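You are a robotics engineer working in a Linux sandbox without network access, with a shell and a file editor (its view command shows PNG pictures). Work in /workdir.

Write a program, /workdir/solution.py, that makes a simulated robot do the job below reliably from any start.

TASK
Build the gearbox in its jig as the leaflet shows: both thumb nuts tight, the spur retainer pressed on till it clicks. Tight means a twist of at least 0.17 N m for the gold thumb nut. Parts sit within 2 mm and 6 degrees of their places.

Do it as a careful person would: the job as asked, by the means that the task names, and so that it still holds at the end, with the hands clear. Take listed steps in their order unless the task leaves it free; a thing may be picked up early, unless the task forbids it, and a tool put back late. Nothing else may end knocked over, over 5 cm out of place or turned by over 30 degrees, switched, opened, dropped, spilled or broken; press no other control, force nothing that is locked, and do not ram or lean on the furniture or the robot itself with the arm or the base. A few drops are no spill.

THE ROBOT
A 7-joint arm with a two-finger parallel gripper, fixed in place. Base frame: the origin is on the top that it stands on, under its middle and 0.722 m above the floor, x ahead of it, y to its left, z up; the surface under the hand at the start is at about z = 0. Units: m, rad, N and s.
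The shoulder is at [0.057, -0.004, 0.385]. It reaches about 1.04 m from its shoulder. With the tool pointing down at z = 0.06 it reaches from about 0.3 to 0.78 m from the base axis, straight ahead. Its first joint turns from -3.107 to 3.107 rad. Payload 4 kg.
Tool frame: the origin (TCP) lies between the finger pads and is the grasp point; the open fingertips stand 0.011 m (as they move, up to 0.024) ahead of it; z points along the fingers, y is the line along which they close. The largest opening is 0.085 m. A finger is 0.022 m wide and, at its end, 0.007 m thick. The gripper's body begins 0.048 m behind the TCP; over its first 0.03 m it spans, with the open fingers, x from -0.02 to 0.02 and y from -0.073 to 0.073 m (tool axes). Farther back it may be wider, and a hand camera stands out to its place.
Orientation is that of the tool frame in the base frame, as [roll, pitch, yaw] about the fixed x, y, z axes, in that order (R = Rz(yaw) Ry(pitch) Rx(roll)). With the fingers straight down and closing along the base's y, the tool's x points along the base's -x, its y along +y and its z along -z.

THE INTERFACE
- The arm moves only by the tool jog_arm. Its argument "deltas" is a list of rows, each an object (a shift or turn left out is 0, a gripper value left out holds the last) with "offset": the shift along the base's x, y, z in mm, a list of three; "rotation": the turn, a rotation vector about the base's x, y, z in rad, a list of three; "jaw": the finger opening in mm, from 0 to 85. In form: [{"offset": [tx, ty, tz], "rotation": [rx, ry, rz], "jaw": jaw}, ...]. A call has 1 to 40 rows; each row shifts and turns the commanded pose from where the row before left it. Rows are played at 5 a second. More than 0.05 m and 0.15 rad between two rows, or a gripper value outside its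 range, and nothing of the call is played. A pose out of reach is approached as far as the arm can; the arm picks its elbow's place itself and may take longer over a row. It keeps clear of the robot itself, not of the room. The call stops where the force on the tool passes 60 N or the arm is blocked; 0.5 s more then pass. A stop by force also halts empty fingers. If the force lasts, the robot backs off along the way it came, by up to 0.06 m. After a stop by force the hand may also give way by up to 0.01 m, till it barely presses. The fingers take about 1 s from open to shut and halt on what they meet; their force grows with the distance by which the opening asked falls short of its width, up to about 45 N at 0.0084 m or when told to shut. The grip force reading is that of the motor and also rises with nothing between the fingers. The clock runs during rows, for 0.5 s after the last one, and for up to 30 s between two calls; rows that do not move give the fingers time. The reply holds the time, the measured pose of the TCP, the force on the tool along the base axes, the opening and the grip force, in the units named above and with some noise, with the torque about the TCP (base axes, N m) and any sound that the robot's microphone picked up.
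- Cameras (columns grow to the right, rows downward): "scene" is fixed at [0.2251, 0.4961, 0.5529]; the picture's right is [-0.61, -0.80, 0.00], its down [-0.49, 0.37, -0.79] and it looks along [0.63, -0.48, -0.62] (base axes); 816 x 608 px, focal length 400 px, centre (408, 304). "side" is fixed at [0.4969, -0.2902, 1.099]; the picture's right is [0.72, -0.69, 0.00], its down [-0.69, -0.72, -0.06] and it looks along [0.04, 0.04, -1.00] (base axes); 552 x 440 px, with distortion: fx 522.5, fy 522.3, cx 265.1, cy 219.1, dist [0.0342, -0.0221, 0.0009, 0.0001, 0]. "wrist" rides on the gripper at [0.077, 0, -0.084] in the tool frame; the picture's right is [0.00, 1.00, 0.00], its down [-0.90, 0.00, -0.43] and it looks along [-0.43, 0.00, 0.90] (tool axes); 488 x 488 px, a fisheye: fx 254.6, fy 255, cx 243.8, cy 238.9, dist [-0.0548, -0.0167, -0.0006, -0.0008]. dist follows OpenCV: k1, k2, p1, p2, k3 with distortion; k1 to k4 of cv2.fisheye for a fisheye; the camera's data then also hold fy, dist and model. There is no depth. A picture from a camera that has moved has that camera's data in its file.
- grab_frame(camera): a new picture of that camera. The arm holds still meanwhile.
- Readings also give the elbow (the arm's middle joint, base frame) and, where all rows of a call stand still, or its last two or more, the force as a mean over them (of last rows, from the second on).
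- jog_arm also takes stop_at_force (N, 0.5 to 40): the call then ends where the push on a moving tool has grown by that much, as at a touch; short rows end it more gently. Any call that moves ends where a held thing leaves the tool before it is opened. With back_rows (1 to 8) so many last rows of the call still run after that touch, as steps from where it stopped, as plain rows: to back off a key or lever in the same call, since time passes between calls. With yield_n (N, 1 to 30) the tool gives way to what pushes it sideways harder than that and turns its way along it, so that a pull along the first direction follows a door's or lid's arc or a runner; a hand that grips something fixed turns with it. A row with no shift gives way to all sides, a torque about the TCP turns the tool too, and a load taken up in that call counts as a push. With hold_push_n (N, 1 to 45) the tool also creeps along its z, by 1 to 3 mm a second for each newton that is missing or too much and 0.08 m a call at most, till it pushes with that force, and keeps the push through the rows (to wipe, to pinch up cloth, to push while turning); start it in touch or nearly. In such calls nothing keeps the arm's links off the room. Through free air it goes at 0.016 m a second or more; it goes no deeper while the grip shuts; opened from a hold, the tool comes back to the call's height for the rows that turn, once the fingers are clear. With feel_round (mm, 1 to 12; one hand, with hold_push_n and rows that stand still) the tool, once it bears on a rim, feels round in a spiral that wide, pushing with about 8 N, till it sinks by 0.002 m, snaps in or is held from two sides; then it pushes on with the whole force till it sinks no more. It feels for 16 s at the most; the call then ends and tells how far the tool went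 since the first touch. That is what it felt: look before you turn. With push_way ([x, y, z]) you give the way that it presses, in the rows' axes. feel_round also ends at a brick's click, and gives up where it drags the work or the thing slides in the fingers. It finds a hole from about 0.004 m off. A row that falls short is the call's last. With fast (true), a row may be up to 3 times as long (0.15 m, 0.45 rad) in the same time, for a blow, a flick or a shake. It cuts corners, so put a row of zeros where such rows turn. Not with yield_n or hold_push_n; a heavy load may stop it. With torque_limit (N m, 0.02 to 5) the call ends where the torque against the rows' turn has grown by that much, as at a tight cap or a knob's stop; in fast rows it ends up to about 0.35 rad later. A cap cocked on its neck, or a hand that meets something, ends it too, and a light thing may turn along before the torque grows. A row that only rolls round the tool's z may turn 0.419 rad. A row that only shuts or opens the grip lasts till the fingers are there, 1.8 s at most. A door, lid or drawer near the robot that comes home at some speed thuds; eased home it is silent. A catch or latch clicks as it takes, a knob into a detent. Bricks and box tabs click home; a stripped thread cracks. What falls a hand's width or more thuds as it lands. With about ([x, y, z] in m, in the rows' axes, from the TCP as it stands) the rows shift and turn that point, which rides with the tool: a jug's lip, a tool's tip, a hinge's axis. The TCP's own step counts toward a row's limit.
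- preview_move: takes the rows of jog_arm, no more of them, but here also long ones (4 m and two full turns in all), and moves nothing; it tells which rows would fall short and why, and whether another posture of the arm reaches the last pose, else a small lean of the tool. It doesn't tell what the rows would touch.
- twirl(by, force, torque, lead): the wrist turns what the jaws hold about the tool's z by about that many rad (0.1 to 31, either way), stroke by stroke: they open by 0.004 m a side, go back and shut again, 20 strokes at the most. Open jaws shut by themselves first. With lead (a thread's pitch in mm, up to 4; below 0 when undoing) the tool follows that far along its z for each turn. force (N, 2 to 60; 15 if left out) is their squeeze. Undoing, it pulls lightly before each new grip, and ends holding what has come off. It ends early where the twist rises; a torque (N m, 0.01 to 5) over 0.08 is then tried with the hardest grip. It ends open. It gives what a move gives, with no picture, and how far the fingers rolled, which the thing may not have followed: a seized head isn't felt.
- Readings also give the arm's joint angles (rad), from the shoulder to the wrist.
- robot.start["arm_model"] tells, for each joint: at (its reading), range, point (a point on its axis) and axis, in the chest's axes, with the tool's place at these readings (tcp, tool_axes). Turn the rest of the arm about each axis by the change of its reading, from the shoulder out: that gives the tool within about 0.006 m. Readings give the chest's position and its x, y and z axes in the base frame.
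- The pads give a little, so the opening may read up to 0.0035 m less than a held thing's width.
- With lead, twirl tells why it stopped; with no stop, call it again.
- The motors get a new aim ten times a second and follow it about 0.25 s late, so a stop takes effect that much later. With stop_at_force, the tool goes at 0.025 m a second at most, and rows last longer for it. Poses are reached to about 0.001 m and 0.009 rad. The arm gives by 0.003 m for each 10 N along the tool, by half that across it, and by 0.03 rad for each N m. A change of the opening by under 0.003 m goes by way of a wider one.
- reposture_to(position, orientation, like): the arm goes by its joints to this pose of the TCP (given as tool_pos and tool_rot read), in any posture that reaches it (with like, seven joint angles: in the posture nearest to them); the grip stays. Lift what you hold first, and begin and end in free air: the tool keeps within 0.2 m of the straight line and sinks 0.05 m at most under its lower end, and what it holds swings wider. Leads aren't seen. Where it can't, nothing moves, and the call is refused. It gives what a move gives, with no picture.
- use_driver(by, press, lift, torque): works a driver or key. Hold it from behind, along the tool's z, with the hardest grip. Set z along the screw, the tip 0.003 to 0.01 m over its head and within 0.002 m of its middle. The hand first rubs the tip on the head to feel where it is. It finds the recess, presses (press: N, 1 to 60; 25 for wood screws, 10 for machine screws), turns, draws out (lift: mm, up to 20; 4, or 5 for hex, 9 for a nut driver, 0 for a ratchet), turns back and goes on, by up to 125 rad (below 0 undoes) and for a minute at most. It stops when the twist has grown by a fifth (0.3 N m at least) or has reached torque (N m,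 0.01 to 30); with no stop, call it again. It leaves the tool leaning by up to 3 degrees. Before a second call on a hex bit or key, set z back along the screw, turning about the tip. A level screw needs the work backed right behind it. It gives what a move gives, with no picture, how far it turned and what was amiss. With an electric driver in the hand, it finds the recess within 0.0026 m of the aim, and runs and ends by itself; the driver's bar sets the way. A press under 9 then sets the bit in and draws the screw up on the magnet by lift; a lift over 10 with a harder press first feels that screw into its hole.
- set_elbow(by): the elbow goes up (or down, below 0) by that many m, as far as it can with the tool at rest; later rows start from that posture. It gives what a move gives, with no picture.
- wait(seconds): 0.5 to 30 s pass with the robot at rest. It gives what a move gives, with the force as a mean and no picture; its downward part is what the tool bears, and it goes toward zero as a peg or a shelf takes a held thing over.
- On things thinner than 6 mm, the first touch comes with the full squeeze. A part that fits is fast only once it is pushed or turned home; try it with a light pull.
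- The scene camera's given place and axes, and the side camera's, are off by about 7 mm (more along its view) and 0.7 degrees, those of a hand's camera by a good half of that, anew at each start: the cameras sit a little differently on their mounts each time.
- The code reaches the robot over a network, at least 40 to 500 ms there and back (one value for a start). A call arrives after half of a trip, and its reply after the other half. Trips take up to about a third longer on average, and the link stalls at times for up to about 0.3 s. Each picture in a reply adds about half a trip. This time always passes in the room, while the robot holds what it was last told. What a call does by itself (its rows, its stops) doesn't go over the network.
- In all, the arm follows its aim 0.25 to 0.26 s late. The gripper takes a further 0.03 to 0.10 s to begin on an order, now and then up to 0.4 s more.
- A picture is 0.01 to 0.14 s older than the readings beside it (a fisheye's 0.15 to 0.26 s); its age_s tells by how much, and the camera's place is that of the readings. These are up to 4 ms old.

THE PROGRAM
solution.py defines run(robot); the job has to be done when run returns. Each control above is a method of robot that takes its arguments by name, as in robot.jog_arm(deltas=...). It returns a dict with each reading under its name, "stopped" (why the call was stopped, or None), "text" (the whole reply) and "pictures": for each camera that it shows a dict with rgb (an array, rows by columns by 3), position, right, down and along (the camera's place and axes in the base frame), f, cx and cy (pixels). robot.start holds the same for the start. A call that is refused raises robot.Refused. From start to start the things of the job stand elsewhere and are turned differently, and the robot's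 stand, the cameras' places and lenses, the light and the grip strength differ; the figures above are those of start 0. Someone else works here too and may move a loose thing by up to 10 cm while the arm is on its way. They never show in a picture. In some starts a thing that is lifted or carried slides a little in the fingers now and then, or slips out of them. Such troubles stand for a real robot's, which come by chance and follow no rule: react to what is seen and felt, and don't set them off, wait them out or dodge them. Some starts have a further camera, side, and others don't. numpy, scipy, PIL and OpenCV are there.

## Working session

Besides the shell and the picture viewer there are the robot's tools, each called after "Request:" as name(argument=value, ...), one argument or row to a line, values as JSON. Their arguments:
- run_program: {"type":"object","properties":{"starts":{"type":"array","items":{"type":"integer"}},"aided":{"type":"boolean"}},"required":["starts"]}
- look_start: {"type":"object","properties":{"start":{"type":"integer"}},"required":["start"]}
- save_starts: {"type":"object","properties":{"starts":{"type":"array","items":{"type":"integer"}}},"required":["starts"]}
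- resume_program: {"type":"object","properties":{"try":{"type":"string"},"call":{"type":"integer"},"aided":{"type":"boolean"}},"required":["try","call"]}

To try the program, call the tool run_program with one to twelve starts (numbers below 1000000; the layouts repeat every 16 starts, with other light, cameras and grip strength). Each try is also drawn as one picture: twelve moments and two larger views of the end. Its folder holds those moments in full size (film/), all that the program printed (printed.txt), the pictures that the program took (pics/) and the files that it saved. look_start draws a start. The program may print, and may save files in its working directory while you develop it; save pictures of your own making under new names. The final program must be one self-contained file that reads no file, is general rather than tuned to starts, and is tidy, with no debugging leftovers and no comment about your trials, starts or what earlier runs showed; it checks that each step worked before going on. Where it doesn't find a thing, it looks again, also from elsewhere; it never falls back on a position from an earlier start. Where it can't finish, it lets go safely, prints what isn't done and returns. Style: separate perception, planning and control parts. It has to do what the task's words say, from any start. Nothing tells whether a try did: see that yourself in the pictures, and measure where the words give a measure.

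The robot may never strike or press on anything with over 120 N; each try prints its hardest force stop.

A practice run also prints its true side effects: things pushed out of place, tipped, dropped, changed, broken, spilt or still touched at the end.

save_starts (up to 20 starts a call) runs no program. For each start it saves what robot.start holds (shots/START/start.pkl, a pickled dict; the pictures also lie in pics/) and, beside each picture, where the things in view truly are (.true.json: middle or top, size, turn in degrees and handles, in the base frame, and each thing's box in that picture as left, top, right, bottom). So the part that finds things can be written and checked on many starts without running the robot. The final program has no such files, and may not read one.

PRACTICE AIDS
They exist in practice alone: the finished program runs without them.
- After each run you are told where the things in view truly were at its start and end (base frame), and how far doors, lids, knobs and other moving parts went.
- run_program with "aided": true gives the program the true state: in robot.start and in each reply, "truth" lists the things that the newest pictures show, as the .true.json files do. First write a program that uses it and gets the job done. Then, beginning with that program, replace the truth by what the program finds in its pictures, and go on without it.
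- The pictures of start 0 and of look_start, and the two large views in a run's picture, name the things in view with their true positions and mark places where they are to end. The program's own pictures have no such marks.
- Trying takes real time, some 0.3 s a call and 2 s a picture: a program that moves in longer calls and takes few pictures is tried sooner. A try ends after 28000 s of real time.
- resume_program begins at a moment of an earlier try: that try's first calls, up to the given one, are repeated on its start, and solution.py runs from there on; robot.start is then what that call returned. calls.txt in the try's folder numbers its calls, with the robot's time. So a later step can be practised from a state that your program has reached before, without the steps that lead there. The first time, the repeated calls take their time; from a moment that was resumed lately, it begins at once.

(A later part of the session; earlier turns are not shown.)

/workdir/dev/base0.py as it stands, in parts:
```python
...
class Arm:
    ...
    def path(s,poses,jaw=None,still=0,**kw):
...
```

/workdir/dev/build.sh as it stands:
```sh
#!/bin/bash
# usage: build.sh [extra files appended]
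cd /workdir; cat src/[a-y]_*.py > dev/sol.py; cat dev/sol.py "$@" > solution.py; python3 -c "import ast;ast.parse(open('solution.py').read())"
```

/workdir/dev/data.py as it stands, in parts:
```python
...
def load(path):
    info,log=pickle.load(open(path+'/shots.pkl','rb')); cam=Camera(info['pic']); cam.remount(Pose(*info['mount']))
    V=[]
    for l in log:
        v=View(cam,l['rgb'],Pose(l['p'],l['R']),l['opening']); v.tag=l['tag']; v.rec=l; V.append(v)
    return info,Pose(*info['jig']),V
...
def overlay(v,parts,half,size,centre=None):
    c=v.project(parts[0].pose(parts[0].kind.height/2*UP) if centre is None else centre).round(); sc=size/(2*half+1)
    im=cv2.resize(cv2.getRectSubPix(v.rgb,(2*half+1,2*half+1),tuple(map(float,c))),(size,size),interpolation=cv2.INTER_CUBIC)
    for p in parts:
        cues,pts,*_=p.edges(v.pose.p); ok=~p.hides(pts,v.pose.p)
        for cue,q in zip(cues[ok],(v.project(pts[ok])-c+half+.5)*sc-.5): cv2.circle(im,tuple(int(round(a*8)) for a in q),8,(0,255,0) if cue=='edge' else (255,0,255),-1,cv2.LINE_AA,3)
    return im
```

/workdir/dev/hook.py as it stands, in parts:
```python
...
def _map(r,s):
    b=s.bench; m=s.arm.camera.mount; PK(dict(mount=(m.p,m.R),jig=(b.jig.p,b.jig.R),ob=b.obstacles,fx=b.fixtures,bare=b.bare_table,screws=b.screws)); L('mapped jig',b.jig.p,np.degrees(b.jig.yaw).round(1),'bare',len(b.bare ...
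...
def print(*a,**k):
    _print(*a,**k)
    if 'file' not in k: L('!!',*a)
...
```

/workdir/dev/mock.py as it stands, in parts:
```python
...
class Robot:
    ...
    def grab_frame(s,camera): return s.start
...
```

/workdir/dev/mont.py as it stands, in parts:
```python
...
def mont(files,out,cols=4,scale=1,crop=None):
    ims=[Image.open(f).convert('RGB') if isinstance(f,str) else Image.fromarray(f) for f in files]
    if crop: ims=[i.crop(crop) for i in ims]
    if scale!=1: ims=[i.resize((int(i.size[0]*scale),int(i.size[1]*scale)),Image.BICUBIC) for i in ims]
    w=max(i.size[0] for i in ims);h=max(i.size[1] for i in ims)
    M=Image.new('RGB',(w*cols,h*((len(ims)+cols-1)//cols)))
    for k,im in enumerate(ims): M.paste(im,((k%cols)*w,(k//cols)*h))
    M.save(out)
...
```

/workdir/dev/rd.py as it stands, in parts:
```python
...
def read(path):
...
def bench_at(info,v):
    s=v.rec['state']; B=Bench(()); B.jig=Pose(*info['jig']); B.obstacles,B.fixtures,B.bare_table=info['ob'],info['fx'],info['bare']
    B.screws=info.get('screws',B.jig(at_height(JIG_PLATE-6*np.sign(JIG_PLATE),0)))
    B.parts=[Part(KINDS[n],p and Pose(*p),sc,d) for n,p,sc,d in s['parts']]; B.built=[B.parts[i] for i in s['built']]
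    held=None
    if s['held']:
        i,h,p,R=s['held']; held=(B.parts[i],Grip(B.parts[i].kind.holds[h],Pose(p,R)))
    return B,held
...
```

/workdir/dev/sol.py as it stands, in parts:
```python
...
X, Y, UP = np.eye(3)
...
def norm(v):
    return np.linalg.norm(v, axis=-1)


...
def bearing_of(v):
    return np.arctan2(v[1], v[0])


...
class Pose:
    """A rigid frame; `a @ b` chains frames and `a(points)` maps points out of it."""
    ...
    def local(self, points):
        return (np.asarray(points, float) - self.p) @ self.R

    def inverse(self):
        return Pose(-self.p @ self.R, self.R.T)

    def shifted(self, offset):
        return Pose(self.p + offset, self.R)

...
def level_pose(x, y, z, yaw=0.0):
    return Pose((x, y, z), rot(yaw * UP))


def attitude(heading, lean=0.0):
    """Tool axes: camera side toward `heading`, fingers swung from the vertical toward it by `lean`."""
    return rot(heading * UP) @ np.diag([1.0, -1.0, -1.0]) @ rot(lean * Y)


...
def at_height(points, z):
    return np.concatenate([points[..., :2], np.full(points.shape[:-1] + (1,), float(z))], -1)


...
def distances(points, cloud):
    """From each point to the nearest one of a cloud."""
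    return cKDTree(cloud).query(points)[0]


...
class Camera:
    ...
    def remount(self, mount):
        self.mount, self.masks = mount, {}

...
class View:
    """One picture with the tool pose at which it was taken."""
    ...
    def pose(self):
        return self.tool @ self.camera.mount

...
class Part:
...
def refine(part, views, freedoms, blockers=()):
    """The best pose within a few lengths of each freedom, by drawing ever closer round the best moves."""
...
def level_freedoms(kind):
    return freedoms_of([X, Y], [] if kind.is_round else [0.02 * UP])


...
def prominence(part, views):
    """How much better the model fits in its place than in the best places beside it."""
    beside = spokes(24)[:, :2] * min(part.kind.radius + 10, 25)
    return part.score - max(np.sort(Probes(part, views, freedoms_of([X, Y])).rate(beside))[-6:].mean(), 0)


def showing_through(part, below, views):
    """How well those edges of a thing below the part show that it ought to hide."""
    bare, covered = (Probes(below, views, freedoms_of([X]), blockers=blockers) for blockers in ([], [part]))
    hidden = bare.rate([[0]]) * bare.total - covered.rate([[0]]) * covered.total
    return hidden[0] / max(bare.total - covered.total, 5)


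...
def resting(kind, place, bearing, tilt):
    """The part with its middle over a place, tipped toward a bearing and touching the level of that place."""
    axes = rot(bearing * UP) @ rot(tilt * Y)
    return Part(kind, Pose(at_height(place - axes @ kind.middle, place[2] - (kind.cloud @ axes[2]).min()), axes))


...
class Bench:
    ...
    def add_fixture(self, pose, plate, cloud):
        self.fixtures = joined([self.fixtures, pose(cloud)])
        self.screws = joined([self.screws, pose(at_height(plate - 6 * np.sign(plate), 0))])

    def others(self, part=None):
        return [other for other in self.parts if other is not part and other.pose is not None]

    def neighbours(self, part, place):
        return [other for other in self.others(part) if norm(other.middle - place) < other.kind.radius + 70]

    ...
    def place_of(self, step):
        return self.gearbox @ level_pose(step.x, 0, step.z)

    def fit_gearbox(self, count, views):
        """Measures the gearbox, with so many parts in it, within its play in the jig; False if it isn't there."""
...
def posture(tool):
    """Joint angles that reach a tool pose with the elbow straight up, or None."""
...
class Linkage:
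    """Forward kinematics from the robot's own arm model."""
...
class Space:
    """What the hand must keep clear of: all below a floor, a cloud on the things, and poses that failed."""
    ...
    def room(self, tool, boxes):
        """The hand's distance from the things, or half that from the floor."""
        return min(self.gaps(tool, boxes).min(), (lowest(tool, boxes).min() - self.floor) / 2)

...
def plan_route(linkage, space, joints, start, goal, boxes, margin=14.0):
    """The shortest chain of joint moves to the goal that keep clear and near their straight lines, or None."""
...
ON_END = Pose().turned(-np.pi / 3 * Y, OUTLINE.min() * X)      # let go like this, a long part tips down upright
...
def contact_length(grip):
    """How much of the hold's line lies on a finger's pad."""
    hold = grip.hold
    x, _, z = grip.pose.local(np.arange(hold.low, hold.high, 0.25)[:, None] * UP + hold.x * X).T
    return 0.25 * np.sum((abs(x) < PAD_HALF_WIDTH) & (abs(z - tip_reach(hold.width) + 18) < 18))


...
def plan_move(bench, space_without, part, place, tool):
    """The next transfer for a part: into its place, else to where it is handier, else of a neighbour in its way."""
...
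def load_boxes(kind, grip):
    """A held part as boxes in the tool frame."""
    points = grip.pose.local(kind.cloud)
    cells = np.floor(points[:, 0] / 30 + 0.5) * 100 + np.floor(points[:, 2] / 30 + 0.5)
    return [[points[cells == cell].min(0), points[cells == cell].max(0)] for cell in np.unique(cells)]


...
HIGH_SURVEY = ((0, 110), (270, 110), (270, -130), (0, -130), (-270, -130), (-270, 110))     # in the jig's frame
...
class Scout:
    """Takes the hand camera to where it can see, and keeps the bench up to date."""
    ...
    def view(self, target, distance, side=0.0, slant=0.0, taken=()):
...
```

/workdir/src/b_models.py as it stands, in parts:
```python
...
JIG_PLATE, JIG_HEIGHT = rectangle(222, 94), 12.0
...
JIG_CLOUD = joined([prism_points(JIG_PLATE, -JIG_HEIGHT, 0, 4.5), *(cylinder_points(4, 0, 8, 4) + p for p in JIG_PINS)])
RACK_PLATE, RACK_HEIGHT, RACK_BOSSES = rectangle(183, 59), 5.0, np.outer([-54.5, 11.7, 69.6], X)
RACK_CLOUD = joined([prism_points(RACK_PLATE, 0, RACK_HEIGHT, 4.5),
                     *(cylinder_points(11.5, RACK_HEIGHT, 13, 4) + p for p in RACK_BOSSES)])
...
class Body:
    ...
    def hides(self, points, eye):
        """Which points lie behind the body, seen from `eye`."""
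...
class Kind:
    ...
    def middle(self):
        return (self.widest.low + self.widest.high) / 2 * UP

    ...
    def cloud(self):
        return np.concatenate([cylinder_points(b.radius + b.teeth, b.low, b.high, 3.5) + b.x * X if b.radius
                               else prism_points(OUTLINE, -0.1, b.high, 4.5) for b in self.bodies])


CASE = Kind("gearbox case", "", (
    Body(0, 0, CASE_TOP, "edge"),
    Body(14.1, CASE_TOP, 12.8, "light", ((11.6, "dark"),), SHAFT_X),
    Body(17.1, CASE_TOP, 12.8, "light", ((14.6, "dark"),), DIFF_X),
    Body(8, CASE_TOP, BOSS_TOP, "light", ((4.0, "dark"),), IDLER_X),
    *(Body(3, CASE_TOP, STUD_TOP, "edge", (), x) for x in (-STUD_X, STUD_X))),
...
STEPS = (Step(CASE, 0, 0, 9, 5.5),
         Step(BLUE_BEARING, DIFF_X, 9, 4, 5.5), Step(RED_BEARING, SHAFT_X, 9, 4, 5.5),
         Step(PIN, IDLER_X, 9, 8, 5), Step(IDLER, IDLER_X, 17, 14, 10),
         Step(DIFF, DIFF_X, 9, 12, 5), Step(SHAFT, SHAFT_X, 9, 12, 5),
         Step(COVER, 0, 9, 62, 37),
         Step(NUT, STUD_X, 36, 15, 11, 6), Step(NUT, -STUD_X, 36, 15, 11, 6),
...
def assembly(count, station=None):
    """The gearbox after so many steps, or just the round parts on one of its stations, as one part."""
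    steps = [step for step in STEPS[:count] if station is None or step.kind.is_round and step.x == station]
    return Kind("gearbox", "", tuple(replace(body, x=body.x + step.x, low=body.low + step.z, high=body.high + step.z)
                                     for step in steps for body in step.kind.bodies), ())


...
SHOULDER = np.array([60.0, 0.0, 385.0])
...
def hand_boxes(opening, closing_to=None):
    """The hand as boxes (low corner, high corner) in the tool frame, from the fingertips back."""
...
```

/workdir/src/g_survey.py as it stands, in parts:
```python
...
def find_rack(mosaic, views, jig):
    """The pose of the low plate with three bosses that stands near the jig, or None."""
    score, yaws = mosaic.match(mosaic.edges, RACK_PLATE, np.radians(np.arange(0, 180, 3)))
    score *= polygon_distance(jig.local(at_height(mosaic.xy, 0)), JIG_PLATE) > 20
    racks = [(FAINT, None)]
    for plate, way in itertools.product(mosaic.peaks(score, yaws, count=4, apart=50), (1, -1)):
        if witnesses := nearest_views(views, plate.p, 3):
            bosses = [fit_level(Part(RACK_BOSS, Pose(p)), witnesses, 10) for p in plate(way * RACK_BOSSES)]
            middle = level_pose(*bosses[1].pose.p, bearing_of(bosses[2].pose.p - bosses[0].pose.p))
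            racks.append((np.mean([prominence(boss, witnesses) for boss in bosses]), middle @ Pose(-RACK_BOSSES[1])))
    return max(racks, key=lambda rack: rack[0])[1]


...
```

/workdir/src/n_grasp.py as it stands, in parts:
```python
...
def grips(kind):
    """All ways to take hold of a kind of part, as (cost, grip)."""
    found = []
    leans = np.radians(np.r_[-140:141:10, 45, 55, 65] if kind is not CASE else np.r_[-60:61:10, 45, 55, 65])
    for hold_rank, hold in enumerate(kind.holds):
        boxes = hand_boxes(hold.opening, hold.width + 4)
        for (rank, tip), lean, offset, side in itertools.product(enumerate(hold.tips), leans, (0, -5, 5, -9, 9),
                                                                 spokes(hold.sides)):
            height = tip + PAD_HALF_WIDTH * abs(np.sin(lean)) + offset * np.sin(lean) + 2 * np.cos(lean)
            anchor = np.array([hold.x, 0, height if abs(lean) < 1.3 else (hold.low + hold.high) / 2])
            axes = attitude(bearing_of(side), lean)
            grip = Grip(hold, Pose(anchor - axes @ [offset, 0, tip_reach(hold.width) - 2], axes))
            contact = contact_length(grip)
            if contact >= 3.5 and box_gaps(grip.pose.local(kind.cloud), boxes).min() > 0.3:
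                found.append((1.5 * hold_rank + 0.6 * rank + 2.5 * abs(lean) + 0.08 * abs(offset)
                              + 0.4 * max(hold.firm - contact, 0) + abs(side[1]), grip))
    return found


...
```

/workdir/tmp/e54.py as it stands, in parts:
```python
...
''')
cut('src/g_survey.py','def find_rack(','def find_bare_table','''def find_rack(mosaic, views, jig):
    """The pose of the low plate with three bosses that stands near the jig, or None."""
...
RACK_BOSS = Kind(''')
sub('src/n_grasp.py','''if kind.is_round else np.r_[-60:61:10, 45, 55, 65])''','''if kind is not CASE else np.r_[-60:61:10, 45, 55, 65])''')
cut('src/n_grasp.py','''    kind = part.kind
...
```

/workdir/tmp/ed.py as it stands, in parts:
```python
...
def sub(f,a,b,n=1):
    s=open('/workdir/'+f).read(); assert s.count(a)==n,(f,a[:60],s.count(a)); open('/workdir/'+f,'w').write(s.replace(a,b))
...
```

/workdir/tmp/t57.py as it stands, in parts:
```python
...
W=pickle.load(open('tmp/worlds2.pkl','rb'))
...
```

```bash
cd /workdir; cat tmp/o0.txt tmp/o1.txt; ps aux | grep t56 | head -3; cat > tmp/t84.py <<'E'
# overturned cover planner test
import sys; sys.path.insert(0,'/workdir/tmp')
import t57
from t57 import *
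K=Linkage(pickle.load(open('shots/0/start.pkl','rb')))
def scene(seed):
    rng=np.random.default_rng(seed); r,info,state=W[seed%len(W)]
    class v: rec=dict(state=state)
    B,_=bench_at(info,v); B.gearbox=B.jig; k=7
    for i in range(k): B.parts[i].pose=B.place_of(STEPS[i]); B.built.append(B.parts[i])
    p=B.parts[k]; place=B.place_of(STEPS[k]); kind=p.kind; cloud=B.cloud(p)
    for i in range(300):
        c=B.jig([rng.normal()*40,rng.choice([-1,1])*rng.uniform(80,130),0])
        f=resting(kind,at_height(c,0),B.jig.yaw+np.pi+rng.normal()*.5,np.pi)
        if distances(f.cloud,cloud).min()>2.5: break
    p.pose=f.pose; return r,B,p,place,k
for seed in range(int(sys.argv[1]),int(sys.argv[2])):
    r,B,p,place,k=scene(seed); t0=time.time(); o=[]; bad=False
    desc='%d %s at %s r%.0f'%(seed,r[9:],B.jig.local(p.middle).round(),norm((p.middle-SHOULDER)[:2]))
    for i in range(6):
        tool=Pose(p.middle+130*UP,attitude(bearing_of(p.middle-SHOULDER)))
        if posture(tool) is None or Space(B.cloud()).room(tool,hand_boxes(40))<14: tool=Pose(B.jig.p+180*UP,attitude(bearing_of(B.jig.p-SHOULDER)))
        t=plan_move(B,lambda w:Space(B.cloud(w)),p,place,tool)
        if t is None: break
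        h=t.source@t.grip.pose; a=h.shifted(45*UP); b=(t.goal@t.grip.pose).shifted((STEPS[k].entry+20 if t.building else 35)*UP)
        if posture(a) is None: a=h.shifted(-45*h.axis)
        R1=plan_route(K,Space(B.cloud()),posture(tool),tool,h.shifted(-45*h.axis),hand_boxes(t.grip.hold.opening))
        R2=plan_route(K,Space(B.cloud(t.part)),posture(a),a,b,np.array([*hand_boxes(t.grip.hold.width),*load_boxes(t.part.kind,t.grip)]))
        R3=plan_route(K,Space(B.cloud(t.part)),posture(b),b,tool,hand_boxes(t.grip.hold.opening))
        bad|=not (R1 and R2 and R3)
        o.append('%s%s>%.0f l%.0f/%.0f c%.0f R%s'%('' if t.part is p else 'other','pinch%d'%t.grip.hold.width if t.grip.hold.loose else '',np.degrees(t.goal.tilt),180-np.degrees(h.tilt),180-np.degrees(b.tilt),contact_length(t.grip),''.join(str(len(x or [])) for x in (R1,R2,R3)))+(' q%s'%posture(b).round(1) if 1<t.goal.tilt<1.2 else ''))
        if t.building: break
        t.part.pose=t.goal@ON_END.inverse() if t.part is p and 1<t.goal.tilt<1.2 else t.goal
    print('ROUTE' if bad else 'OK  ' if t and t.building else 'FAIL',desc,' | '.join(o),'%.0fs'%(time.time()-t0),flush=True)
E
```

```text
023_start94 rack (array([208., 129.]), -180)  53s
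023_start91 rack (array([185., 129.]), -1) redbe 25 9x|idlpi 14tx 13x 11 65s
023_start89 rack (array([208., 130.]), -180)  67s
023_start86 rack (array([208., 129.]), 179) difge 24 10x 59s
023_start83 rack (array([208., 129.]), 180) difge 26t 17tx 70s
023_start81 rack (array([208., 129.]), 179) idlpi 21tx 20 19tx 73s
017_start63 rack (array([208., 130.]), -180)  55s
017_start60 rack (array([208., 129.]), 180) idlpi 26 26 11x 54s
017_start58 rack (array([208., 130.]), -179)  59s
023_start93 rack (array([208., 130.]), 180)  54s
023_start90 rack (array([209., 129.]), 179)  69s
023_start87 rack (array([208., 130.]), 180)  51s
023_start85 rack (array([208., 129.]), 180) difge 28 19tx 14tx 64s
023_start82 rack (array([208., 129.]), 179)  78s
023_start80 rack (array([208., 129.]), 180)  63s
017_start62 rack (array([208., 129.]), 179)  68s
017_start59 rack (array([185., 129.]), 0) redbe 23|idlpi 16tx 11 11 64s
017_start57 rack (array([209., 130.]), 180)  55s
agent    11523  0.0  0.0   4320  2672 ?        S    04:58   0:00 grep t56
```

```bash
cd /workdir; pkill -f t56.py; cd tmp; cat > e55.py <<'E'
from ed import *
sub('src/g_survey.py','''            middle = level_pose(*bosses[1].pose.p, bearing_of(bosses[2].pose.p - bosses[0].pose.p))
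            racks.append((np.mean([prominence(boss, witnesses) for boss in bosses]), middle @ Pose(-RACK_BOSSES[1])))
''','''            near, far = sorted((boss.pose.p - bosses[1].pose.p for boss in bosses[::2]), key=norm)
            racks.append((np.mean([prominence(boss, witnesses) for boss in bosses]),
                          level_pose(*bosses[1].pose.p, bearing_of(near - far)) @ Pose(-RACK_BOSSES[1])))
''')
E
python3 e55.py; cd ..; dev/build.sh dev/hook.py; export OMP_NUM_THREADS=1 OPENBLAS_NUM_THREADS=1; (python3 tmp/t56.py 0 017_start59 > tmp/o0.txt 2>&1; timeout 300 python3 tmp/t84.py 7 14 > tmp/o1.txt 2>&1 ) & timeout 360 python3 tmp/t84.py 0 7; wait; cat tmp/o0.txt tmp/o1.txt
```

```text
OK   0 0 at [ 5. 82.  6.] r604 pinch52>180 l0/0 c0 R131 | >60 l40/80 c16 R122 q[-1.2  1.4  0.   1.2 -0.9  1.7  2.7] | >0 l0/0 c25 R121 11s
OK   1 2 at [-27. 122.   6.] r634 pinch52>180 l0/0 c0 R122 | >60 l40/80 c16 R122 q[-1.   1.4  0.   1.2 -0.6  1.9  2.8] | >0 l0/0 c25 R121 6s
OK   2 7 at [ 31. 113.   6.] r580 pinch52>180 l0/0 c0 R111 | >60 l40/80 c16 R122 q[ 0.8  1.4  0.   1.2 -0.8  1.8  2.7] | >0 l0/0 c25 R121 6s
OK   3 14 at [  82. -120.    6.] r595 pinch52>180 l0/0 c0 R132 | >60 l40/80 c16 R122 q[-0.4  1.4  0.   1.2 -0.7  1.8  2.8] | >0 l0/0 c25 R121 7s
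OK   4 19 at [-66.  99.   6.] r553 pinch52>180 l0/0 c0 R131 | >60 l60/60 c18 R221 q[-0.6  1.   0.   2.   0.5  1.2  0.1] | >0 l0/0 c25 R121 6s
OK   5 24 at [-44. 102.   6.] r449 >60 l40/80 c16 R132 q[ 0.5  1.5  0.   0.9  1.1  1.8 -2.5] | >0 l0/0 c25 R111 3s
ROUTE 6 25 at [ 41. -96.   6.] r259 >60 l60/60 c16 R001 q[1.2 1.3 0.  0.8 0.7 1.7 0.7] | >0 l0/0 c25 R121 3s
017_start59 rack (array([208., 129.]), -180) redbe 23|idlpi 16tx 11 11 48s
OK   7 27 at [  0. 119.   6.] r663 >180 l50/50 c17 R221 | >60 l60/60 c18 R221 q[-0.   1.1  0.   1.5  0.5  1.5  0.3] | >0 l0/0 c25 R121 8s
OK   8 28 at [-93. 100.   6.] r506 pinch52>180 l0/0 c0 R121 | >60 l40/80 c12 R122 q[-0.7  1.4  0.   2.4  1.3  1.2  2.6] | >0 l0/0 c25 R121 4s
OK   9 31 at [-32. 110.   6.] r553 >180 l40/40 c16 R232 | >60 l40/80 c16 R122 q[-0.1  1.4  0.   1.2  0.6  1.8 -2.8] | >0 l0/0 c25 R121 6s
OK   10 1 at [ -44. -121.    6.] r469 >180 l40/40 c16 R231 | >60 l60/60 c16 R221 q[1.5 1.2 0.  1.2 0.  1.8 0. ] | >0 l0/0 c25 R121 6s
OK   11 5 at [  1. 110.   6.] r659 >180 l40/40 c16 R122 | >60 l40/80 c16 R132 q[-0.2  1.4  0.   1.2  0.7  1.9  0.4] | >0 l0/0 c25 R121 8s
OK   12 6 at [-0. 89.  6.] r540 pinch52>180 l0/0 c0 R132 | >60 l40/80 c16 R122 q[-0.9  1.3  0.   1.5  0.4  1.7  0.1] | >0 l0/0 c25 R121 6s
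OK   13 13 at [ 53. 127.   6.] r417 pinch52>180 l0/0 c0 R111 | >60 l50/70 c17 R232 q[1.7 1.3 0.  1.  0.9 1.7 0.6] | >0 l0/0 c25 R121 7s
```

```bash
cd /workdir/tmp; cat > e56.py <<'E'
from ed import *
sub('src/n_grasp.py','''    leans = np.radians(np.r_[-140:141:10, 45, 55, 65] if kind is not CASE else np.r_[-60:61:10, 45, 55, 65])''',
'''    leans = np.radians([45, 55, 65, *(np.r_[-140:141:10] if kind.is_round else np.r_[-60:61:10, -120, -115, 180])])''')
E
python3 e56.py; cd ..; dev/build.sh dev/hook.py; export OMP_NUM_THREADS=1 OPENBLAS_NUM_THREADS=1; (timeout 300 python3 tmp/t84.py 14 28 > tmp/o1.txt 2>&1 ) & timeout 300 python3 tmp/t84.py 0 14; wait; cat tmp/o1.txt; grep -n "FORCED DROP gearbox cover" -B12 -A3 runs/023_start94/log.txt | cut -c1-150; ls dev; ls runs | tail -22
```

```text
OK   0 0 at [ 5. 82.  6.] r604 >180 l0/0 c16 R131 | >60 l65/55 c18 R231 q[-0.5  1.3  0.   0.9  0.4  1.8  0.4] | >0 l0/0 c25 R121 7s
OK   1 2 at [-27. 122.   6.] r634 >180 l0/0 c16 R111 | >60 l65/55 c18 R231 q[0.  1.1 0.  1.3 0.4 1.6 0.3] | >0 l0/0 c25 R121 6s
OK   2 7 at [ 31. 113.   6.] r580 >180 l0/0 c16 R111 | >60 l65/55 c18 R231 q[0.5 1.1 0.  1.5 0.5 1.5 0.3] | >0 l0/0 c25 R121 5s
OK   3 14 at [  82. -120.    6.] r595 >180 l0/0 c16 R132 | >60 l65/55 c18 R231 q[0.5 1.  0.  1.6 0.4 1.4 0.2] | >0 l0/0 c25 R121 6s
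OK   4 19 at [-66.  99.   6.] r553 >180 l0/0 c16 R131 | >60 l60/60 c18 R221 q[-0.6  1.   0.   2.   0.5  1.2  0.1] | >0 l0/0 c25 R121 5s
OK   5 24 at [-44. 102.   6.] r449 >180 l0/0 c16 R122 | >60 l60/60 c16 R121 q[-0.2  1.2  0.   1.2 -0.3  1.7 -0.2] | >0 l0/0 c25 R121 5s
ROUTE 6 25 at [ 41. -96.   6.] r259 >60 l60/60 c16 R001 q[1.2 1.3 0.  0.8 0.7 1.7 0.7] | >0 l0/0 c25 R121 3s
OK   7 27 at [  0. 119.   6.] r663 >180 l0/0 c16 R111 | >60 l60/60 c16 R221 q[-0.   1.1  0.   1.5  0.5  1.5  0.3] | >0 l0/0 c25 R121 5s
OK   8 28 at [-93. 100.   6.] r506 >180 l0/0 c16 R121 | >60 l60/60 c18 R221 q[-2.2  1.1  0.   1.7 -0.4  1.4 -0.2] | >0 l0/0 c25 R121 6s
OK   9 31 at [-32. 110.   6.] r553 >180 l0/0 c16 R121 | >60 l60/60 c16 R221 q[-0.5  1.1  0.   1.4  0.4  1.6  0.3] | >0 l0/0 c25 R121 5s
OK   10 1 at [ -44. -121.    6.] r469 >180 l0/0 c16 R111 | >60 l65/55 c18 R221 q[1.8 1.1 0.  1.4 0.2 1.6 0.2] | >0 l0/0 c25 R121 6s
OK   11 5 at [  1. 110.   6.] r659 >180 l0/0 c16 R132 | >60 l60/60 c18 R221 q[0.  1.  0.  1.8 0.4 1.3 0.1] | >0 l0/0 c25 R121 7s
FAIL 12 6 at [-0. 89.  6.] r540  3s
OK   13 13 at [ 53. 127.   6.] r417 >180 l0/0 c16 R111 | >60 l60/60 c16 R221 q[ 1.1  1.2  0.   1.1 -0.5  1.7 -0.4] | >0 l0/0 c25 R121 5s
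OK   14 0 at [ -14. -107.    6.] r506 >180 l0/0 c16 R111 | >60 l65/55 c18 R231 q[-0.5  1.3  0.   0.9  0.4  1.8  0.4] | >0 l0/0 c25 R121 6s
OK   15 2 at [-22.  81.   6.] r622 >180 l0/0 c16 R121 | >60 l65/55 c18 R231 q[0.  1.1 0.  1.3 0.4 1.6 0.3] | >0 l0/0 c25 R121 5s
OK   16 7 at [ 9. 99.  6.] r554 >180 l0/0 c16 R111 | >60 l65/55 c18 R231 q[0.5 1.1 0.  1.5 0.5 1.5 0.3] | >0 l0/0 c25 R121 5s
OK   17 14 at [  44. -108.    6.] r562 >180 l0/0 c16 R132 | >60 l65/55 c18 R231 q[0.5 1.  0.  1.6 0.4 1.4 0.2] | >0 l0/0 c25 R121 6s
OK   18 19 at [  43. -125.    6.] r587 >180 l0/0 c16 R121 | >60 l60/60 c18 R221 q[-0.6  1.   0.   2.   0.5  1.2  0.1] | >0 l0/0 c25 R121 5s
OK   19 24 at [-59. 105.   6.] r441 >180 l0/0 c16 R122 | >60 l60/60 c16 R121 q[-0.2  1.2  0.   1.2 -0.3  1.7 -0.2] | >0 l0/0 c25 R121 5s
OK   20 25 at [-36. 102.   6.] r448 >180 l0/0 c16 R121 | >60 l65/55 c18 R231 q[ 0.8  1.3  0.   0.9 -0.6  1.7 -0.6] | >0 l0/0 c25 R121 5s
OK   21 27 at [ -2. 129.   6.] r667 >180 l0/0 c16 R111 | >60 l60/60 c16 R221 q[-0.   1.1  0.   1.5  0.5  1.5  0.3] | >0 l0/0 c25 R121 5s
OK   22 28 at [-46. 126.   6.] r559 >180 l0/0 c16 R132 | >60 l60/60 c18 R221 q[-2.2  1.1  0.   1.7 -0.4  1.4 -0.2] | >0 l0/0 c25 R121 7s
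OK   23 31 at [ 17. 123.   6.] r598 >180 l0/0 c16 R131 | >60 l60/60 c16 R221 q[-0.5  1.1  0.   1.4  0.4  1.6  0.3] | >0 l0/0 c25 R121 5s
OK   24 1 at [ -14. -108.    6.] r502 >180 l0/0 c16 R111 | >60 l65/55 c18 R221 q[1.8 1.1 0.  1.4 0.2 1.6 0.2] | >0 l0/0 c25 R121 5s
OK   25 5 at [-21.  91.   6.] r629 >180 l0/0 c16 R132 | >60 l60/60 c18 R221 q[0.  1.  0.  1.8 0.4 1.3 0.1] | >0 l0/0 c25 R121 7s
FAIL 26 6 at [-12.  89.   6.] r529  4s
ROUTE 27 13 at [  45. -127.    6.] r240 pinch57>180 l17/17 c0 R101 | >60 l60/60 c16 R221 q[ 1.1  1.2  0.   1.1 -0.5  1.7 -0.4] | >0 l0/0 c25 R121 5s
75- 792.7  plan  direct True w 8 lean 0 tip 35.0 q [-0.8  1.3  0.   0.7 -0.   1.2  0. ]
76- 802.5   refit #83 confirm True top shaft s0.62 at [ 545.4 -494.6   30.8] tilt 0 ERR [ 0.4  0.4 -0.2] ttilt 0
77- 811.1   grasp True 8 False 7.7 44.9 F [-0.2 -0.   0.1]
78- 828.8   touch [-0.1 -0.3  3. ] F [0.1 0.  0.4]
79- 837.6   gearbox #85 True 2 s0.48 play [-0.2 -0. ]  ERR [-0.2  0.  -0.5] ttilt 0 dyaw -0.1
80- 837.6   refit #85 check_seated True top shaft s0.51 at [ 566.8 -149.4   51.8] tilt 0 ERR [-0.2  0.6 -0.2] ttilt 0
81- 837.6 ===== 7 gearbox cover call 448 cpu 213
82- 837.6  plan  direct True w 59 lean 0 tip 2.0 q [ 0.2  0.9  0.   1.9 -0.   0.3 -0.1]
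83- 844.7   refit #86 confirm True gearbox cover s0.67 at [509.6  78.6  15.5] tilt 0 ERR [-0.4  0.6 -0.5] ttilt 0 dyaw -0.0
84- 852.7   grasp True 59 False 58.7 43.8 F [ 0.2 -0.2  0.4]
85- 865.5   held #87 swing 0 s0.26  [ 0.3 -0.  -0.5] ttilt 0 dyaw -0.1
86- 867.4   SLID jog_arm t 868.6 [ 18.1 101.6 102.1] tilt 179 open 71.1
87: 868.6 !! FORCED DROP gearbox cover hover [ 0.4  1.5 -0. ]
88- 868.6 !! gearbox cover: forced
89- 878.5   through 0.46 gearbox cover s0.12 at [ 590.5 -173.5   36.5] tilt 0 ERR [-60.5 -85.5  20.5] ttilt 180 dyaw -20.8
90- 878.5   through 0.46 gearbox cover s0.12 at [ 591.2 -173.1   39.5] tilt 0 ERR [-59.8 -85.1  23.5] ttilt 180 dyaw -21.7
ba.py
ba2.py
base0.py
base1.py
build.sh
collect.py
data.py
exp_creep.py
exp_full.py
hook.py
mock.py
mont.py
rd.py
scan.py
sol.py
stress.py
vis.py
018_start72
018_start73
018_start74
018_start76
018_start77
018_start79
019_start73
020_start73
021_start73
022_start73
023_start80
023_start81
023_start82
023_start83
023_start85
023_start86
023_start87
023_start89
023_start90
023_start91
023_start93
023_start94
```

```bash
cd /workdir; ls runs/022_start73 runs/023_start94; grep -l "resume\|start\[.pictures.\] *=" tmp/*.py dev/*.py; tail -30 runs/022_start73/solution.py 2>/dev/null | cut -c1-200; awk '$2>860 && $2<880' runs/023_start94/calls.txt; awk '$2>1135 && $2<1150' runs/023_start93/calls.txt
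```

```text
runs/022_start73:
calls.txt
film
film.png
pics
printed.txt
solution.py

runs/023_start94:
calls.txt
film
film.png
log.txt
pics
printed.txt
shots.pkl
solution.py
tmp/exp_ref.py
# ======================================================================================


def run(robot):
    arm, bench = Arm(robot), Bench(step.kind for step in STEPS)
    scout = Scout(arm, bench)
    fitter = Fitter(arm, bench, scout)
    try:
        scout.map_bench()
        for step in STEPS:
            fitter.build_in(step)
        print("The gearbox is built.")
    except Trouble as trouble:
        missing = ", ".join(step.kind.name for step in STEPS[len(bench.built):])
        print(f"Stopped because {trouble}. Not built in: {missing}.")
    with suppress(Trouble):
        arm.shift(60 * UP)

def run(robot):
    robot.start["pictures"]=robot.grab_frame(camera="wrist")["pictures"]; arm=Arm(robot); np.set_printoptions(precision=2,suppress=True)
    def go(q):
        goal=arm.linkage.place(np.array(q))[0]
        try: arm.call('reposture_to',goal,position=(goal.p/1000).tolist(),orientation=Rotation.from_matrix(goal.R).as_euler('xyz').tolist(),like=list(q)); return 'ok' if abs(arm.joints-q).max()<.25 el
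        except Trouble as e: return 'NO'
    far=[.59,.42,0,1.76,0,.96,0]
    for q5 in (-1.2,):
        a=go([1.32,.7,0,2.3,q5,-.4,-.5]); b=go(far); print(q5,-.4,a,b)
        if b=='ok': break
    for q5,q6,q7 in ((1.74,.4,-2),(2.4,.4,-2),(2.4,1.1,-2),(-.69,-.8,.5),(-.69,-1.3,0),(-.69,-.4,0),(-2.,1.1,2)):
        a=go([1.32,.7,0,2.2,q5,q6,q7]); b=go(far); print(q5,q6,q7,a,b,arm.opening)
459 863.4 s reposture_to
460 864.4 s reposture_to
461 865.5 s wait
462 865.7 s grab_frame
463 867.4 s jog_arm
464 868.6 s jog_arm
465 869.7 s jog_arm
466 871.2 s jog_arm
467 873.6 s reposture_to
468 874.7 s wait
469 874.8 s grab_frame
470 877.3 s reposture_to
471 878.5 s wait
472 878.6 s grab_frame
519 1136.2 s jog_arm
520 1137.9 s jog_arm
521 1141.5 s jog_arm
522 1143.1 s jog_arm
523 1145.0 s jog_arm
524 1147.7 s reposture_to
525 1149.3 s wait
526 1149.9 s grab_frame
```

```bash
cd /workdir; cat > dev/resume.py <<'E'


# ---- resume harness: restores what was known at a picture of an earlier try ----
def map_bench(self):
    f=open('/workdir/runs/%s/shots.pkl'%RESUME[0],'rb'); R=[]
    while True:
        try: R.append(pickle.load(f))
        except Exception: break
    info=[r for r in R if 'mount' in r][-1]; cam=self.arm.camera; cam.remount(Pose(*info['mount'])); B=self.bench
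    V=[r for r in R if 'png' in r]; view=lambda r:View(cam,cv2.imdecode(r['png'],1),Pose(r['p'],r['R']),r['opening'])
    B.jig=B.gearbox=Pose(*info['jig']); B.add_fixture(B.jig,JIG_PLATE,JIG_CLOUD); B.add_fixture(B.jig@level_pose(208,129,-12,np.pi),RACK_PLATE,RACK_CLOUD); B.obstacles,B.bare_table=info['ob'],info['bare']
    H=[view(r) for r in V if r['tag'].startswith('map_heights<map_bench')]; self.pairs=list(zip(H[::2],H[1::2])); self.surveyed=[B.jig([x,y,-12]) for x,y in HIGH_SURVEY]
    B.first_views=self.overview=H[::2]+[view(r) for r in V if r['tag'].startswith('calibrate')]; self.floor=0.0
    s=V[RESUME[1]]['state']
    for part,(n,p,sc,d) in zip(B.parts,s['parts']): part.pose,part.score,part.disturbed,part.handled=p and Pose(*p),sc,d,d
    B.built=[B.parts[i] for i in s['built']]; _map(0,self)
Scout.map_bench=map_bench
_run2=run
def run(robot):
    robot.start["pictures"]=robot.grab_frame(camera="wrist")["pictures"]; _run2(robot)
E
echo "RESUME=('023_start94',88); LIMIT=1500
_att=Fitter.attempt
def attempt(self,step):
    if step.kind is NUT: raise TimeoutError
    return _att(self,step)
Fitter.attempt=attempt" > tmp/r.py; dev/build.sh dev/hook.py dev/resume.py tmp/r.py
```

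```text
(no output)
```

Request:
resume_program(
  try="023_start94",
  call=466,
  aided=true,
)

```text
start 94: the program ran to its end; ended at 1248 s after 178 calls; force stops 0; side effects: none; picture: runs/024_start94/film.png
truly, at the start (base frame, m): gearbox case middle [0.684, -0.064, 0.026], turned -44.0 degrees; small red bearing middle [0.365, -0.296, 0.004], turned 61.0 degrees; large blue bearing middle [0.717, -0.275, 0.004], turned -126.0 degrees; small red bearing middle [0.403, 0.014, 0.004], turned 129.0 degrees; large blue bearing middle [0.409, -0.083, 0.004], turned 87.0 degrees; idler pin middle [0.453, -0.298, 0.011], turned 4.0 degrees; top shaft middle [0.545, -0.495, 0.031], turned 116.0 degrees; differential gear middle [0.788, -0.324, 0.021], turned 17.0 degrees; idler gear middle [0.68, -0.333, 0.006], turned 109.0 degrees; gearbox cover middle [0.51, 0.078, 0.016], turned -178.0 degrees; slipper plate middle [0.824, -0.448, 0.004], turned -128.0 degrees; yellow spur gear middle [0.697, -0.436, 0.004], turned -134.0 degrees; gold thumb nut middle [0.49, -0.27, 0.006], turned 112.0 degrees; gold thumb nut middle [0.463, -0.222, 0.006], turned 79.0 degrees; spur retainer middle [0.28, -0.168, 0.007], turned 145.0 degrees; gearbox leaflet middle [0.791, 0.081, 0.133], turned -44.0 degrees
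truly, at the end (base frame, m): gearbox case middle [0.59, -0.174, 0.038], turned -46.0 degrees; small red bearing middle [0.565, -0.151, 0.027], turned 53.0 degrees; large blue bearing middle [0.614, -0.199, 0.025], turned -135.0 degrees; small red bearing middle [0.403, 0.014, 0.004], turned 129.0 degrees; large blue bearing middle [0.409, -0.083, 0.004], turned 87.0 degrees; top shaft middle [0.606, -0.12, 0.016], turned 122.0 degrees; differential gear middle [0.614, -0.199, 0.042], turned 41.0 degrees; idler gear middle [0.586, -0.17, 0.035], turned 158.0 degrees; gearbox cover middle [0.591, -0.175, 0.037], turned -46.0 degrees; slipper plate middle [0.824, -0.448, 0.004], turned -128.0 degrees; yellow spur gear middle [0.697, -0.436, 0.004], turned -134.0 degrees; gold thumb nut middle [0.49, -0.27, 0.006], turned 112.0 degrees; gold thumb nut middle [0.463, -0.222, 0.006], turned 79.0 degrees; spur retainer middle [0.28, -0.168, 0.007], turned 145.0 degrees; gearbox leaflet middle [0.791, 0.081, 0.133], turned -44.0 degrees; new rotor middle [0.318, 0.198, 0.057], turned -45.0 degrees
gearbox cover: reposture_to was refused: it found no way there; nothing moved
gearbox cover: reposture_to was refused: it found no way there; nothing moved
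gearbox cover: it does not stand at its right height
```

```bash
cd /workdir; cut -c1-220 runs/024_start94/log.txt | grep -v "through.*cover"
```

```text
 871.2 mapped jig [ 591.  -174.1   12. ] -45.2 bare 898 cpu 1
 871.2 ===== 7 gearbox cover call 0 cpu 1
 879.0  inspect #1 gearbox cover False guess [ 592.2 -172.    13.5] 0.00 | gearbox cover s0.12 at [ 590.7 -169.2   53.5] tilt 180 ERR [-60.3 -81.2  37.5] ttilt 180 dyaw -24.3
 899.6  inspect #5 gearbox cover True guess [652.4 -86.7  13.5] 0.27 | gearbox cover s0.42 at [651.1 -87.1  13.7] tilt 177 ERR [ 0.1  0.9 -2.3] ttilt 180 dyaw -0.5
 908.2   gearbox #7 True 2 s0.47 play [-0.1  0.1]  ERR [-0.   0.  -0.5] ttilt 0 dyaw -0.3
 908.2  plan  direct False w 59 lean 180 tip 6.5 q [-0.2  1.2  0.   1.1 -0.1  0.8 -0.2]
 923.3   refit #8 confirm True gearbox cover s0.70 at [649.3 -85.7  13.7] tilt 177 ERR [-1.7  2.3 -2.3] ttilt 180 dyaw -0.1
 931.3   grasp True 59 False 59.1 43.0 F [-0.1  0.5  0.4]
 931.3   SLID jog_arm t 932.8 [-0.8  0.3 -1.6] tilt 180 open 59.1
 937.6   held #9 swing 4 s0.26  [0.7 0.  0.2] ttilt 177 dyaw 0.0
 937.6   SLID jog_arm t 945.8 [-0.5 -0.1 -1.7] tilt 178 open 59.1
 945.8   touch [ 1.4 -0.8  7.1] F [ 0.4 -0.2  0.3]
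 956.9  inspect #11 gearbox cover True guess [510.9  78.   17.5] 0.00 | gearbox cover s0.68 at [510.3  79.1  15.5] tilt 180 ERR [ 0.3  0.1 -0.5] ttilt 180 dyaw -0.2
 956.9  plan  direct False w 59 lean 120 tip 0.5 q [-0.3  1.5  0.   0.8 -0.6  1.7  2.7]
 976.4   refit #12 confirm True gearbox cover s0.49 at [511.3  76.3  15.5] tilt 180 ERR [ 1.3 -2.7 -0.5] ttilt 180 dyaw 0.0
 986.0   grasp True 59 False 58.6 43.6 F [ 0.  -0.4  0.3]
 989.0   REFUSED reposture_to [0.29073104425011387, -0.2821324709637725, 0.18067153963185328] it found no way there; nothing moved
 989.0 !! gearbox cover: reposture_to was refused: it found no way there; nothing moved
 989.0   REFUSED reposture_to [0.36478724436285426, -0.2704153060883217, 0.15067153963185329] it found no way there; nothing moved
 989.0 !! gearbox cover: reposture_to was refused: it found no way there; nothing moved
1004.6   held #13 swing 0 s0.40  [ 0.2 -0.4 -0.2] ttilt 60 dyaw 1.3
1012.0   touch [0.2 0.1 8.5] F [ 0.5  0.  -1.2]
1038.6  inspect #16 gearbox cover False guess [ 280.2 -266.7   80.7] 0.00 | gearbox cover s0.18 at [ 286.4 -273.    11.5] tilt 180 ERR [-12.6   4.   -4.5] ttilt 0 dyaw 1.1
1056.3  inspect #20 gearbox cover True guess [ 298.4 -277.4   13.5] 0.38 | gearbox cover s0.55 at [ 298.9 -277.3   15.5] tilt 0 ERR [-0.1 -0.3 -0.5] ttilt 0 dyaw 0.0
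1056.3  plan  direct True w 59 lean 0 tip 2.0 q [-0.8  0.9  0.   2.  -0.   0.2  0.3]
1066.1   refit #21 confirm True gearbox cover s0.48 at [ 299.4 -277.3   15.5] tilt 0 ERR [ 0.4 -0.3 -0.5] ttilt 0 dyaw -0.8
1079.1   grasp True 59 False 58.7 44.0 F [-0.   0.1  0.6]
1086.0   held #22 swing 0 s0.36  [ 0.2  0.  -0.9] ttilt 0 dyaw -1.0
1102.5   touch [ 0.4 -0.6 14.5] F [ 0.3  0.7 -0.6]
1102.5   >> jog_arm the tool went since the first touch: [0.0, 0.0021, -0.0033] F [1.5, -0.4, 1.3]
1102.5   SLID jog_arm t 1119.8 [ 0.1  0.7 -3.1] tilt 2 open 58.7
1119.8   press 9.0 {'feel_round': 3} [ 613.4 -194.5   50.3] F [0.5 0.2 6.2] open 58.7
1122.3   touch [ 0.   0.  10.4] F [0.9 0.1 1.4]
1122.3   >> jog_arm the tool went since the first touch: [-0.0006, -0.0012, -0.0008] F [-3.0, 3.4, -0.2]
1122.3   SLID jog_arm t 1139.6 [ 1.1 -1.7 -0.9] tilt 2 open 58.7
1139.6   press 9.0 {'feel_round': 3} [ 612.2 -196.2   49.7] F [-1.3 -0.   6. ] open 58.7
1142.3   touch [ 0.   0.8 10. ] F [0.6 0.  0.4]
1153.7   gearbox #24 True 2 s0.32 play [2.2 2.4]  ERR [ 3.3  1.  -0.5] ttilt 0 dyaw -0.4
1153.7   refit #24 check_seated True gearbox cover s0.25 at [ 589.  -173.7   36.5] tilt 0 ERR [ -2.    1.3 -10.5] ttilt 2 dyaw 1.4
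1164.3   touch [-0.4 -0.1 13.4] F [0.3 0.2 0.7]
1167.0   press 9.0 {} [ 610.7 -195.9   85.2] F [-3.   1.   8.3] open 17.4
1167.0   >> jog_arm the tool went since the first touch: [-0.0001, 0.0007, -0.0001] F [0.8, -1.0, 7.7]
1183.8   press 18.0 {'feel_round': 2} [ 610.5 -195.4   85. ] F [-0.5 -0.3  8. ] open 17.4
1185.3 !! gearbox cover: it does not stand at its right height
1185.3  plan  direct True w 59 lean 0 tip 2.0 q [-0.3  1.1  0.   1.3 -0.   0.8 -0.4]
1191.0   refit #25 confirm True gearbox cover s0.52 at [ 590.4 -173.1   45.2] tilt 0 ERR [-0.6  1.9 -0.8] ttilt 2 dyaw -0.1
1201.3   grasp True 59 False 59.3 44.1 F [ 0.  -0.2  0.3]
1201.3   SLID jog_arm t 1202.8 [ 1.5  0.4 -1.7] tilt 2 open 59.3
1206.5   held #26 swing 0 s0.32  [-0.4  0.6 -0.9] ttilt 2 dyaw -0.1
1215.5   touch [ 1.  -0.7 46.4] F [ 0.6 -0.1 -1.5]
1215.5   >> jog_arm the tool went since the first touch: [-0.0027, 0.0028, -0.0107] / stopped in row 10: it sank and bears again, or is held from two sides F [0.0, -1.2, 1.4]
1223.1   press 9.0 {'feel_round': 3} [ 613.9 -194.2   73.4] F [-0.1 -0.5  5.4] open 59.2
1225.9   touch [ 0.5  0.  34.9] F [-0.4  1.3  0.2]
1225.9   >> jog_arm the tool went since the first touch: [-0.0023, -0.0023, -0.0315] / stopped in row 10: it sank and bears again, or is held from two sides F [-0.2, -0.7, 1.2]
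1225.9   SLID jog_arm t 1234.6 [ 0.1 -0.6  2. ] tilt 0 open 59.2
1234.6   press 9.0 {'feel_round': 3} [ 611.8 -196.4   42.1] F [-1.6  0.7  4.1] open 59.2
1237.4   touch [ 0.4 -0.2  3.3] F [0.3 0.  1. ]
1247.9   gearbox #28 True 2 s0.49 play [ 0.5 -0.4]  ERR [ 1.1 -0.8 -0.5] ttilt 0 dyaw 0.3
1247.9   refit #28 check_seated True gearbox cover s0.49 at [ 590.9 -174.5   36.5] tilt 0 ERR [-0.1  0.5 -0.5] ttilt 0 dyaw 0.3
1247.9 !! LIMIT
1247.9 end cpu 34
```

View /workdir/runs/024_start94/film.png

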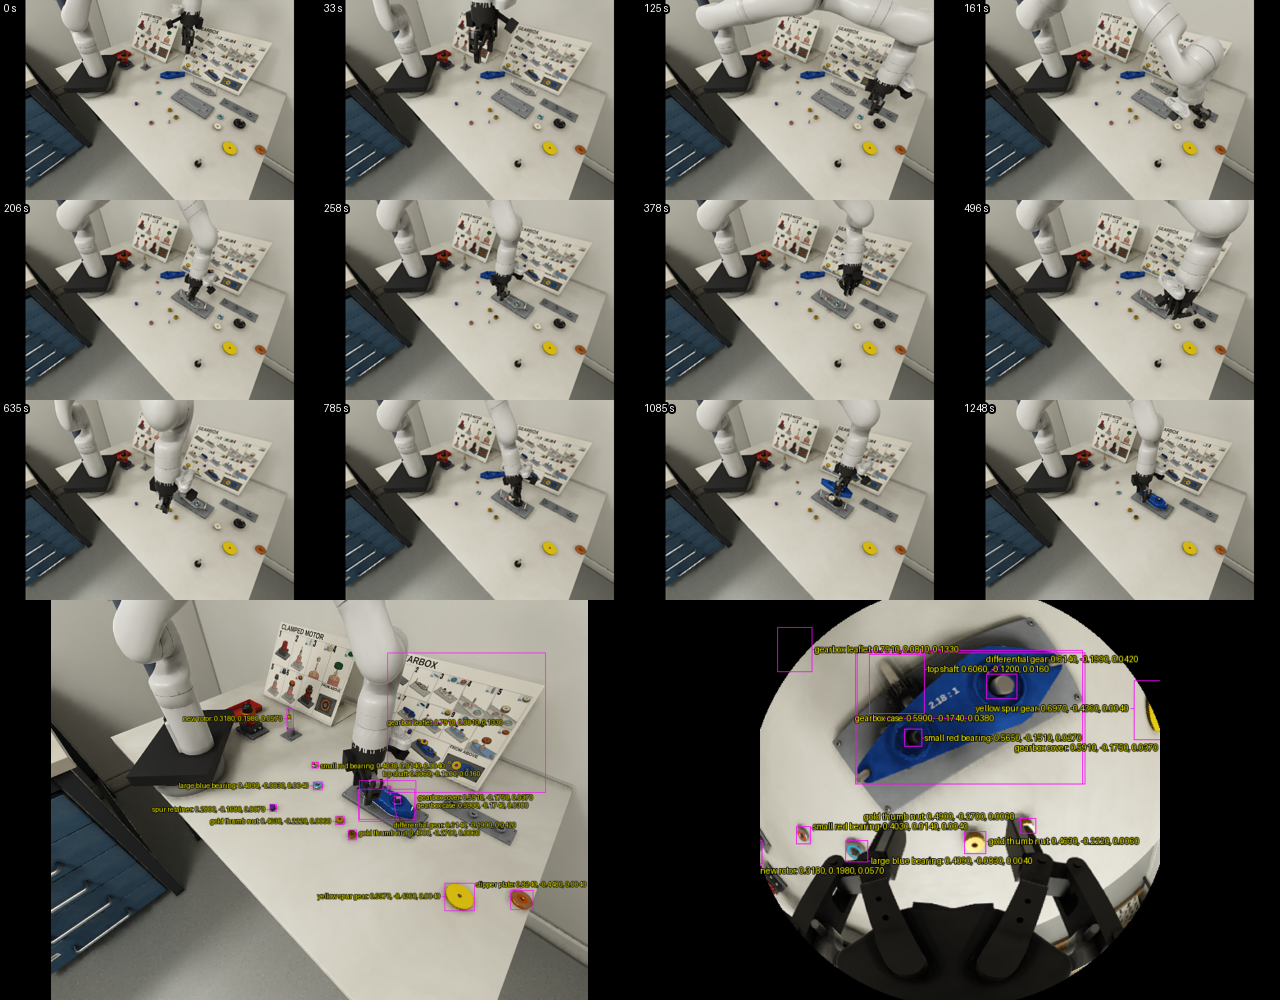

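```bash
cd /workdir; cat tmp/t75.py; cat > tmp/t85.py <<'E'
import sys,re; sys.path.insert(0,'/workdir/dev')
from rd import *
info,V=read('runs/024_start94'); views=V[6:8]; B,_=bench_at(info,views[0]); B.gearbox=B.jig; B.fit_gearbox(7,views)
for count in range(6,0,-1):
    part=B.built[count]
    hidden=[o.kind.name for o in B.others(part) if o not in B.built[:count] and o.score and o.hides(part.middle[None],part.middle+1000*UP)]
    f=refine(Part(part.kind,part.pose),views,0.5*level_freedoms(part.kind),B.neighbours(part,part.pose.p))
    print(part.kind.name,hidden,f.score,showing_through(f,Part(assembly(count),B.gearbox),views),prominence(f,views))
mont([overlay(v,[B.built[6]],80,600) for v in views],'tmp/a.png',2)
E
python3 tmp/t85.py
```

```text
import sys; sys.path.insert(0,'/workdir/dev')
from rd import *
cv2.setNumThreads(1); import collections
def through(part, below, views):
    bare, covered = (Probes(below, views, freedoms_of([X]), blockers=b) for b in ([], [part]))
    sums = [p.rate(np.zeros((1,1)))[0] * p.total for p in (bare, covered)]
    return (sums[0] - sums[1]) / max(bare.total - covered.total, 1)
P=collections.defaultdict(list); A=collections.defaultdict(list)
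for r in sorted(glob.glob('runs/017_start*'))+['runs/018_start%d'%s for s in (65,67,68,69,72,74,77)]:
    info,V=read(r); G=[v for v in V if v.tag.startswith('view_gearbox')]
    for a,b in zip(G,G[1:]):
        if b.n!=a.n+1: continue
        B,_=bench_at(info,b); n=len(B.built)+('check_seated' in b.tag)
        B.built=[Part(s.kind) for s in STEPS[:n]]
        if not B.fit_gearbox(n,[a,b]): continue
        for i,D in ((n-1,P),(n,A)):
            if 0<i<15:
                s=STEPS[i]; p=refine(Part(s.kind,B.place_of(s)),[a,b],.5*level_freedoms(s.kind),B.built[:i])
                D[i].append((p.score,through(p,Part(assembly(i),B.gearbox),[a,b])))
for i in range(1,15):
    p,a=np.array(P[i]),np.array(A[i]); f=lambda x:np.percentile(x,[0,10,90,100])
    print(i,STEPS[i].kind.name[:8],'through present',f(p[:,1]),'absent',f(a[:,1]),'| diff',f(p[:,0]-p[:,1].clip(0)),f(a[:,0]-a[:,1].clip(0)))
top shaft [] 0.37281581936769653 0.0485276316132496 0.0592240774280296
differential gear [] 0.48498299185660104 0.07590553371970173 0.19297430481868721
idler gear [] 0.5487439206351866 0.14937765907325087 0.4587906906523893
idler pin ['idler gear'] 0.568609461452591 -0.01134513445387492 0.16808319741993288
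small red bearing ['top shaft'] 0.5747247187695464 0.17688776745930151 0.45041042473607634
large blue bearing ['differential gear'] 0.0 0.19326192498516442 -0.1208183223770925
```

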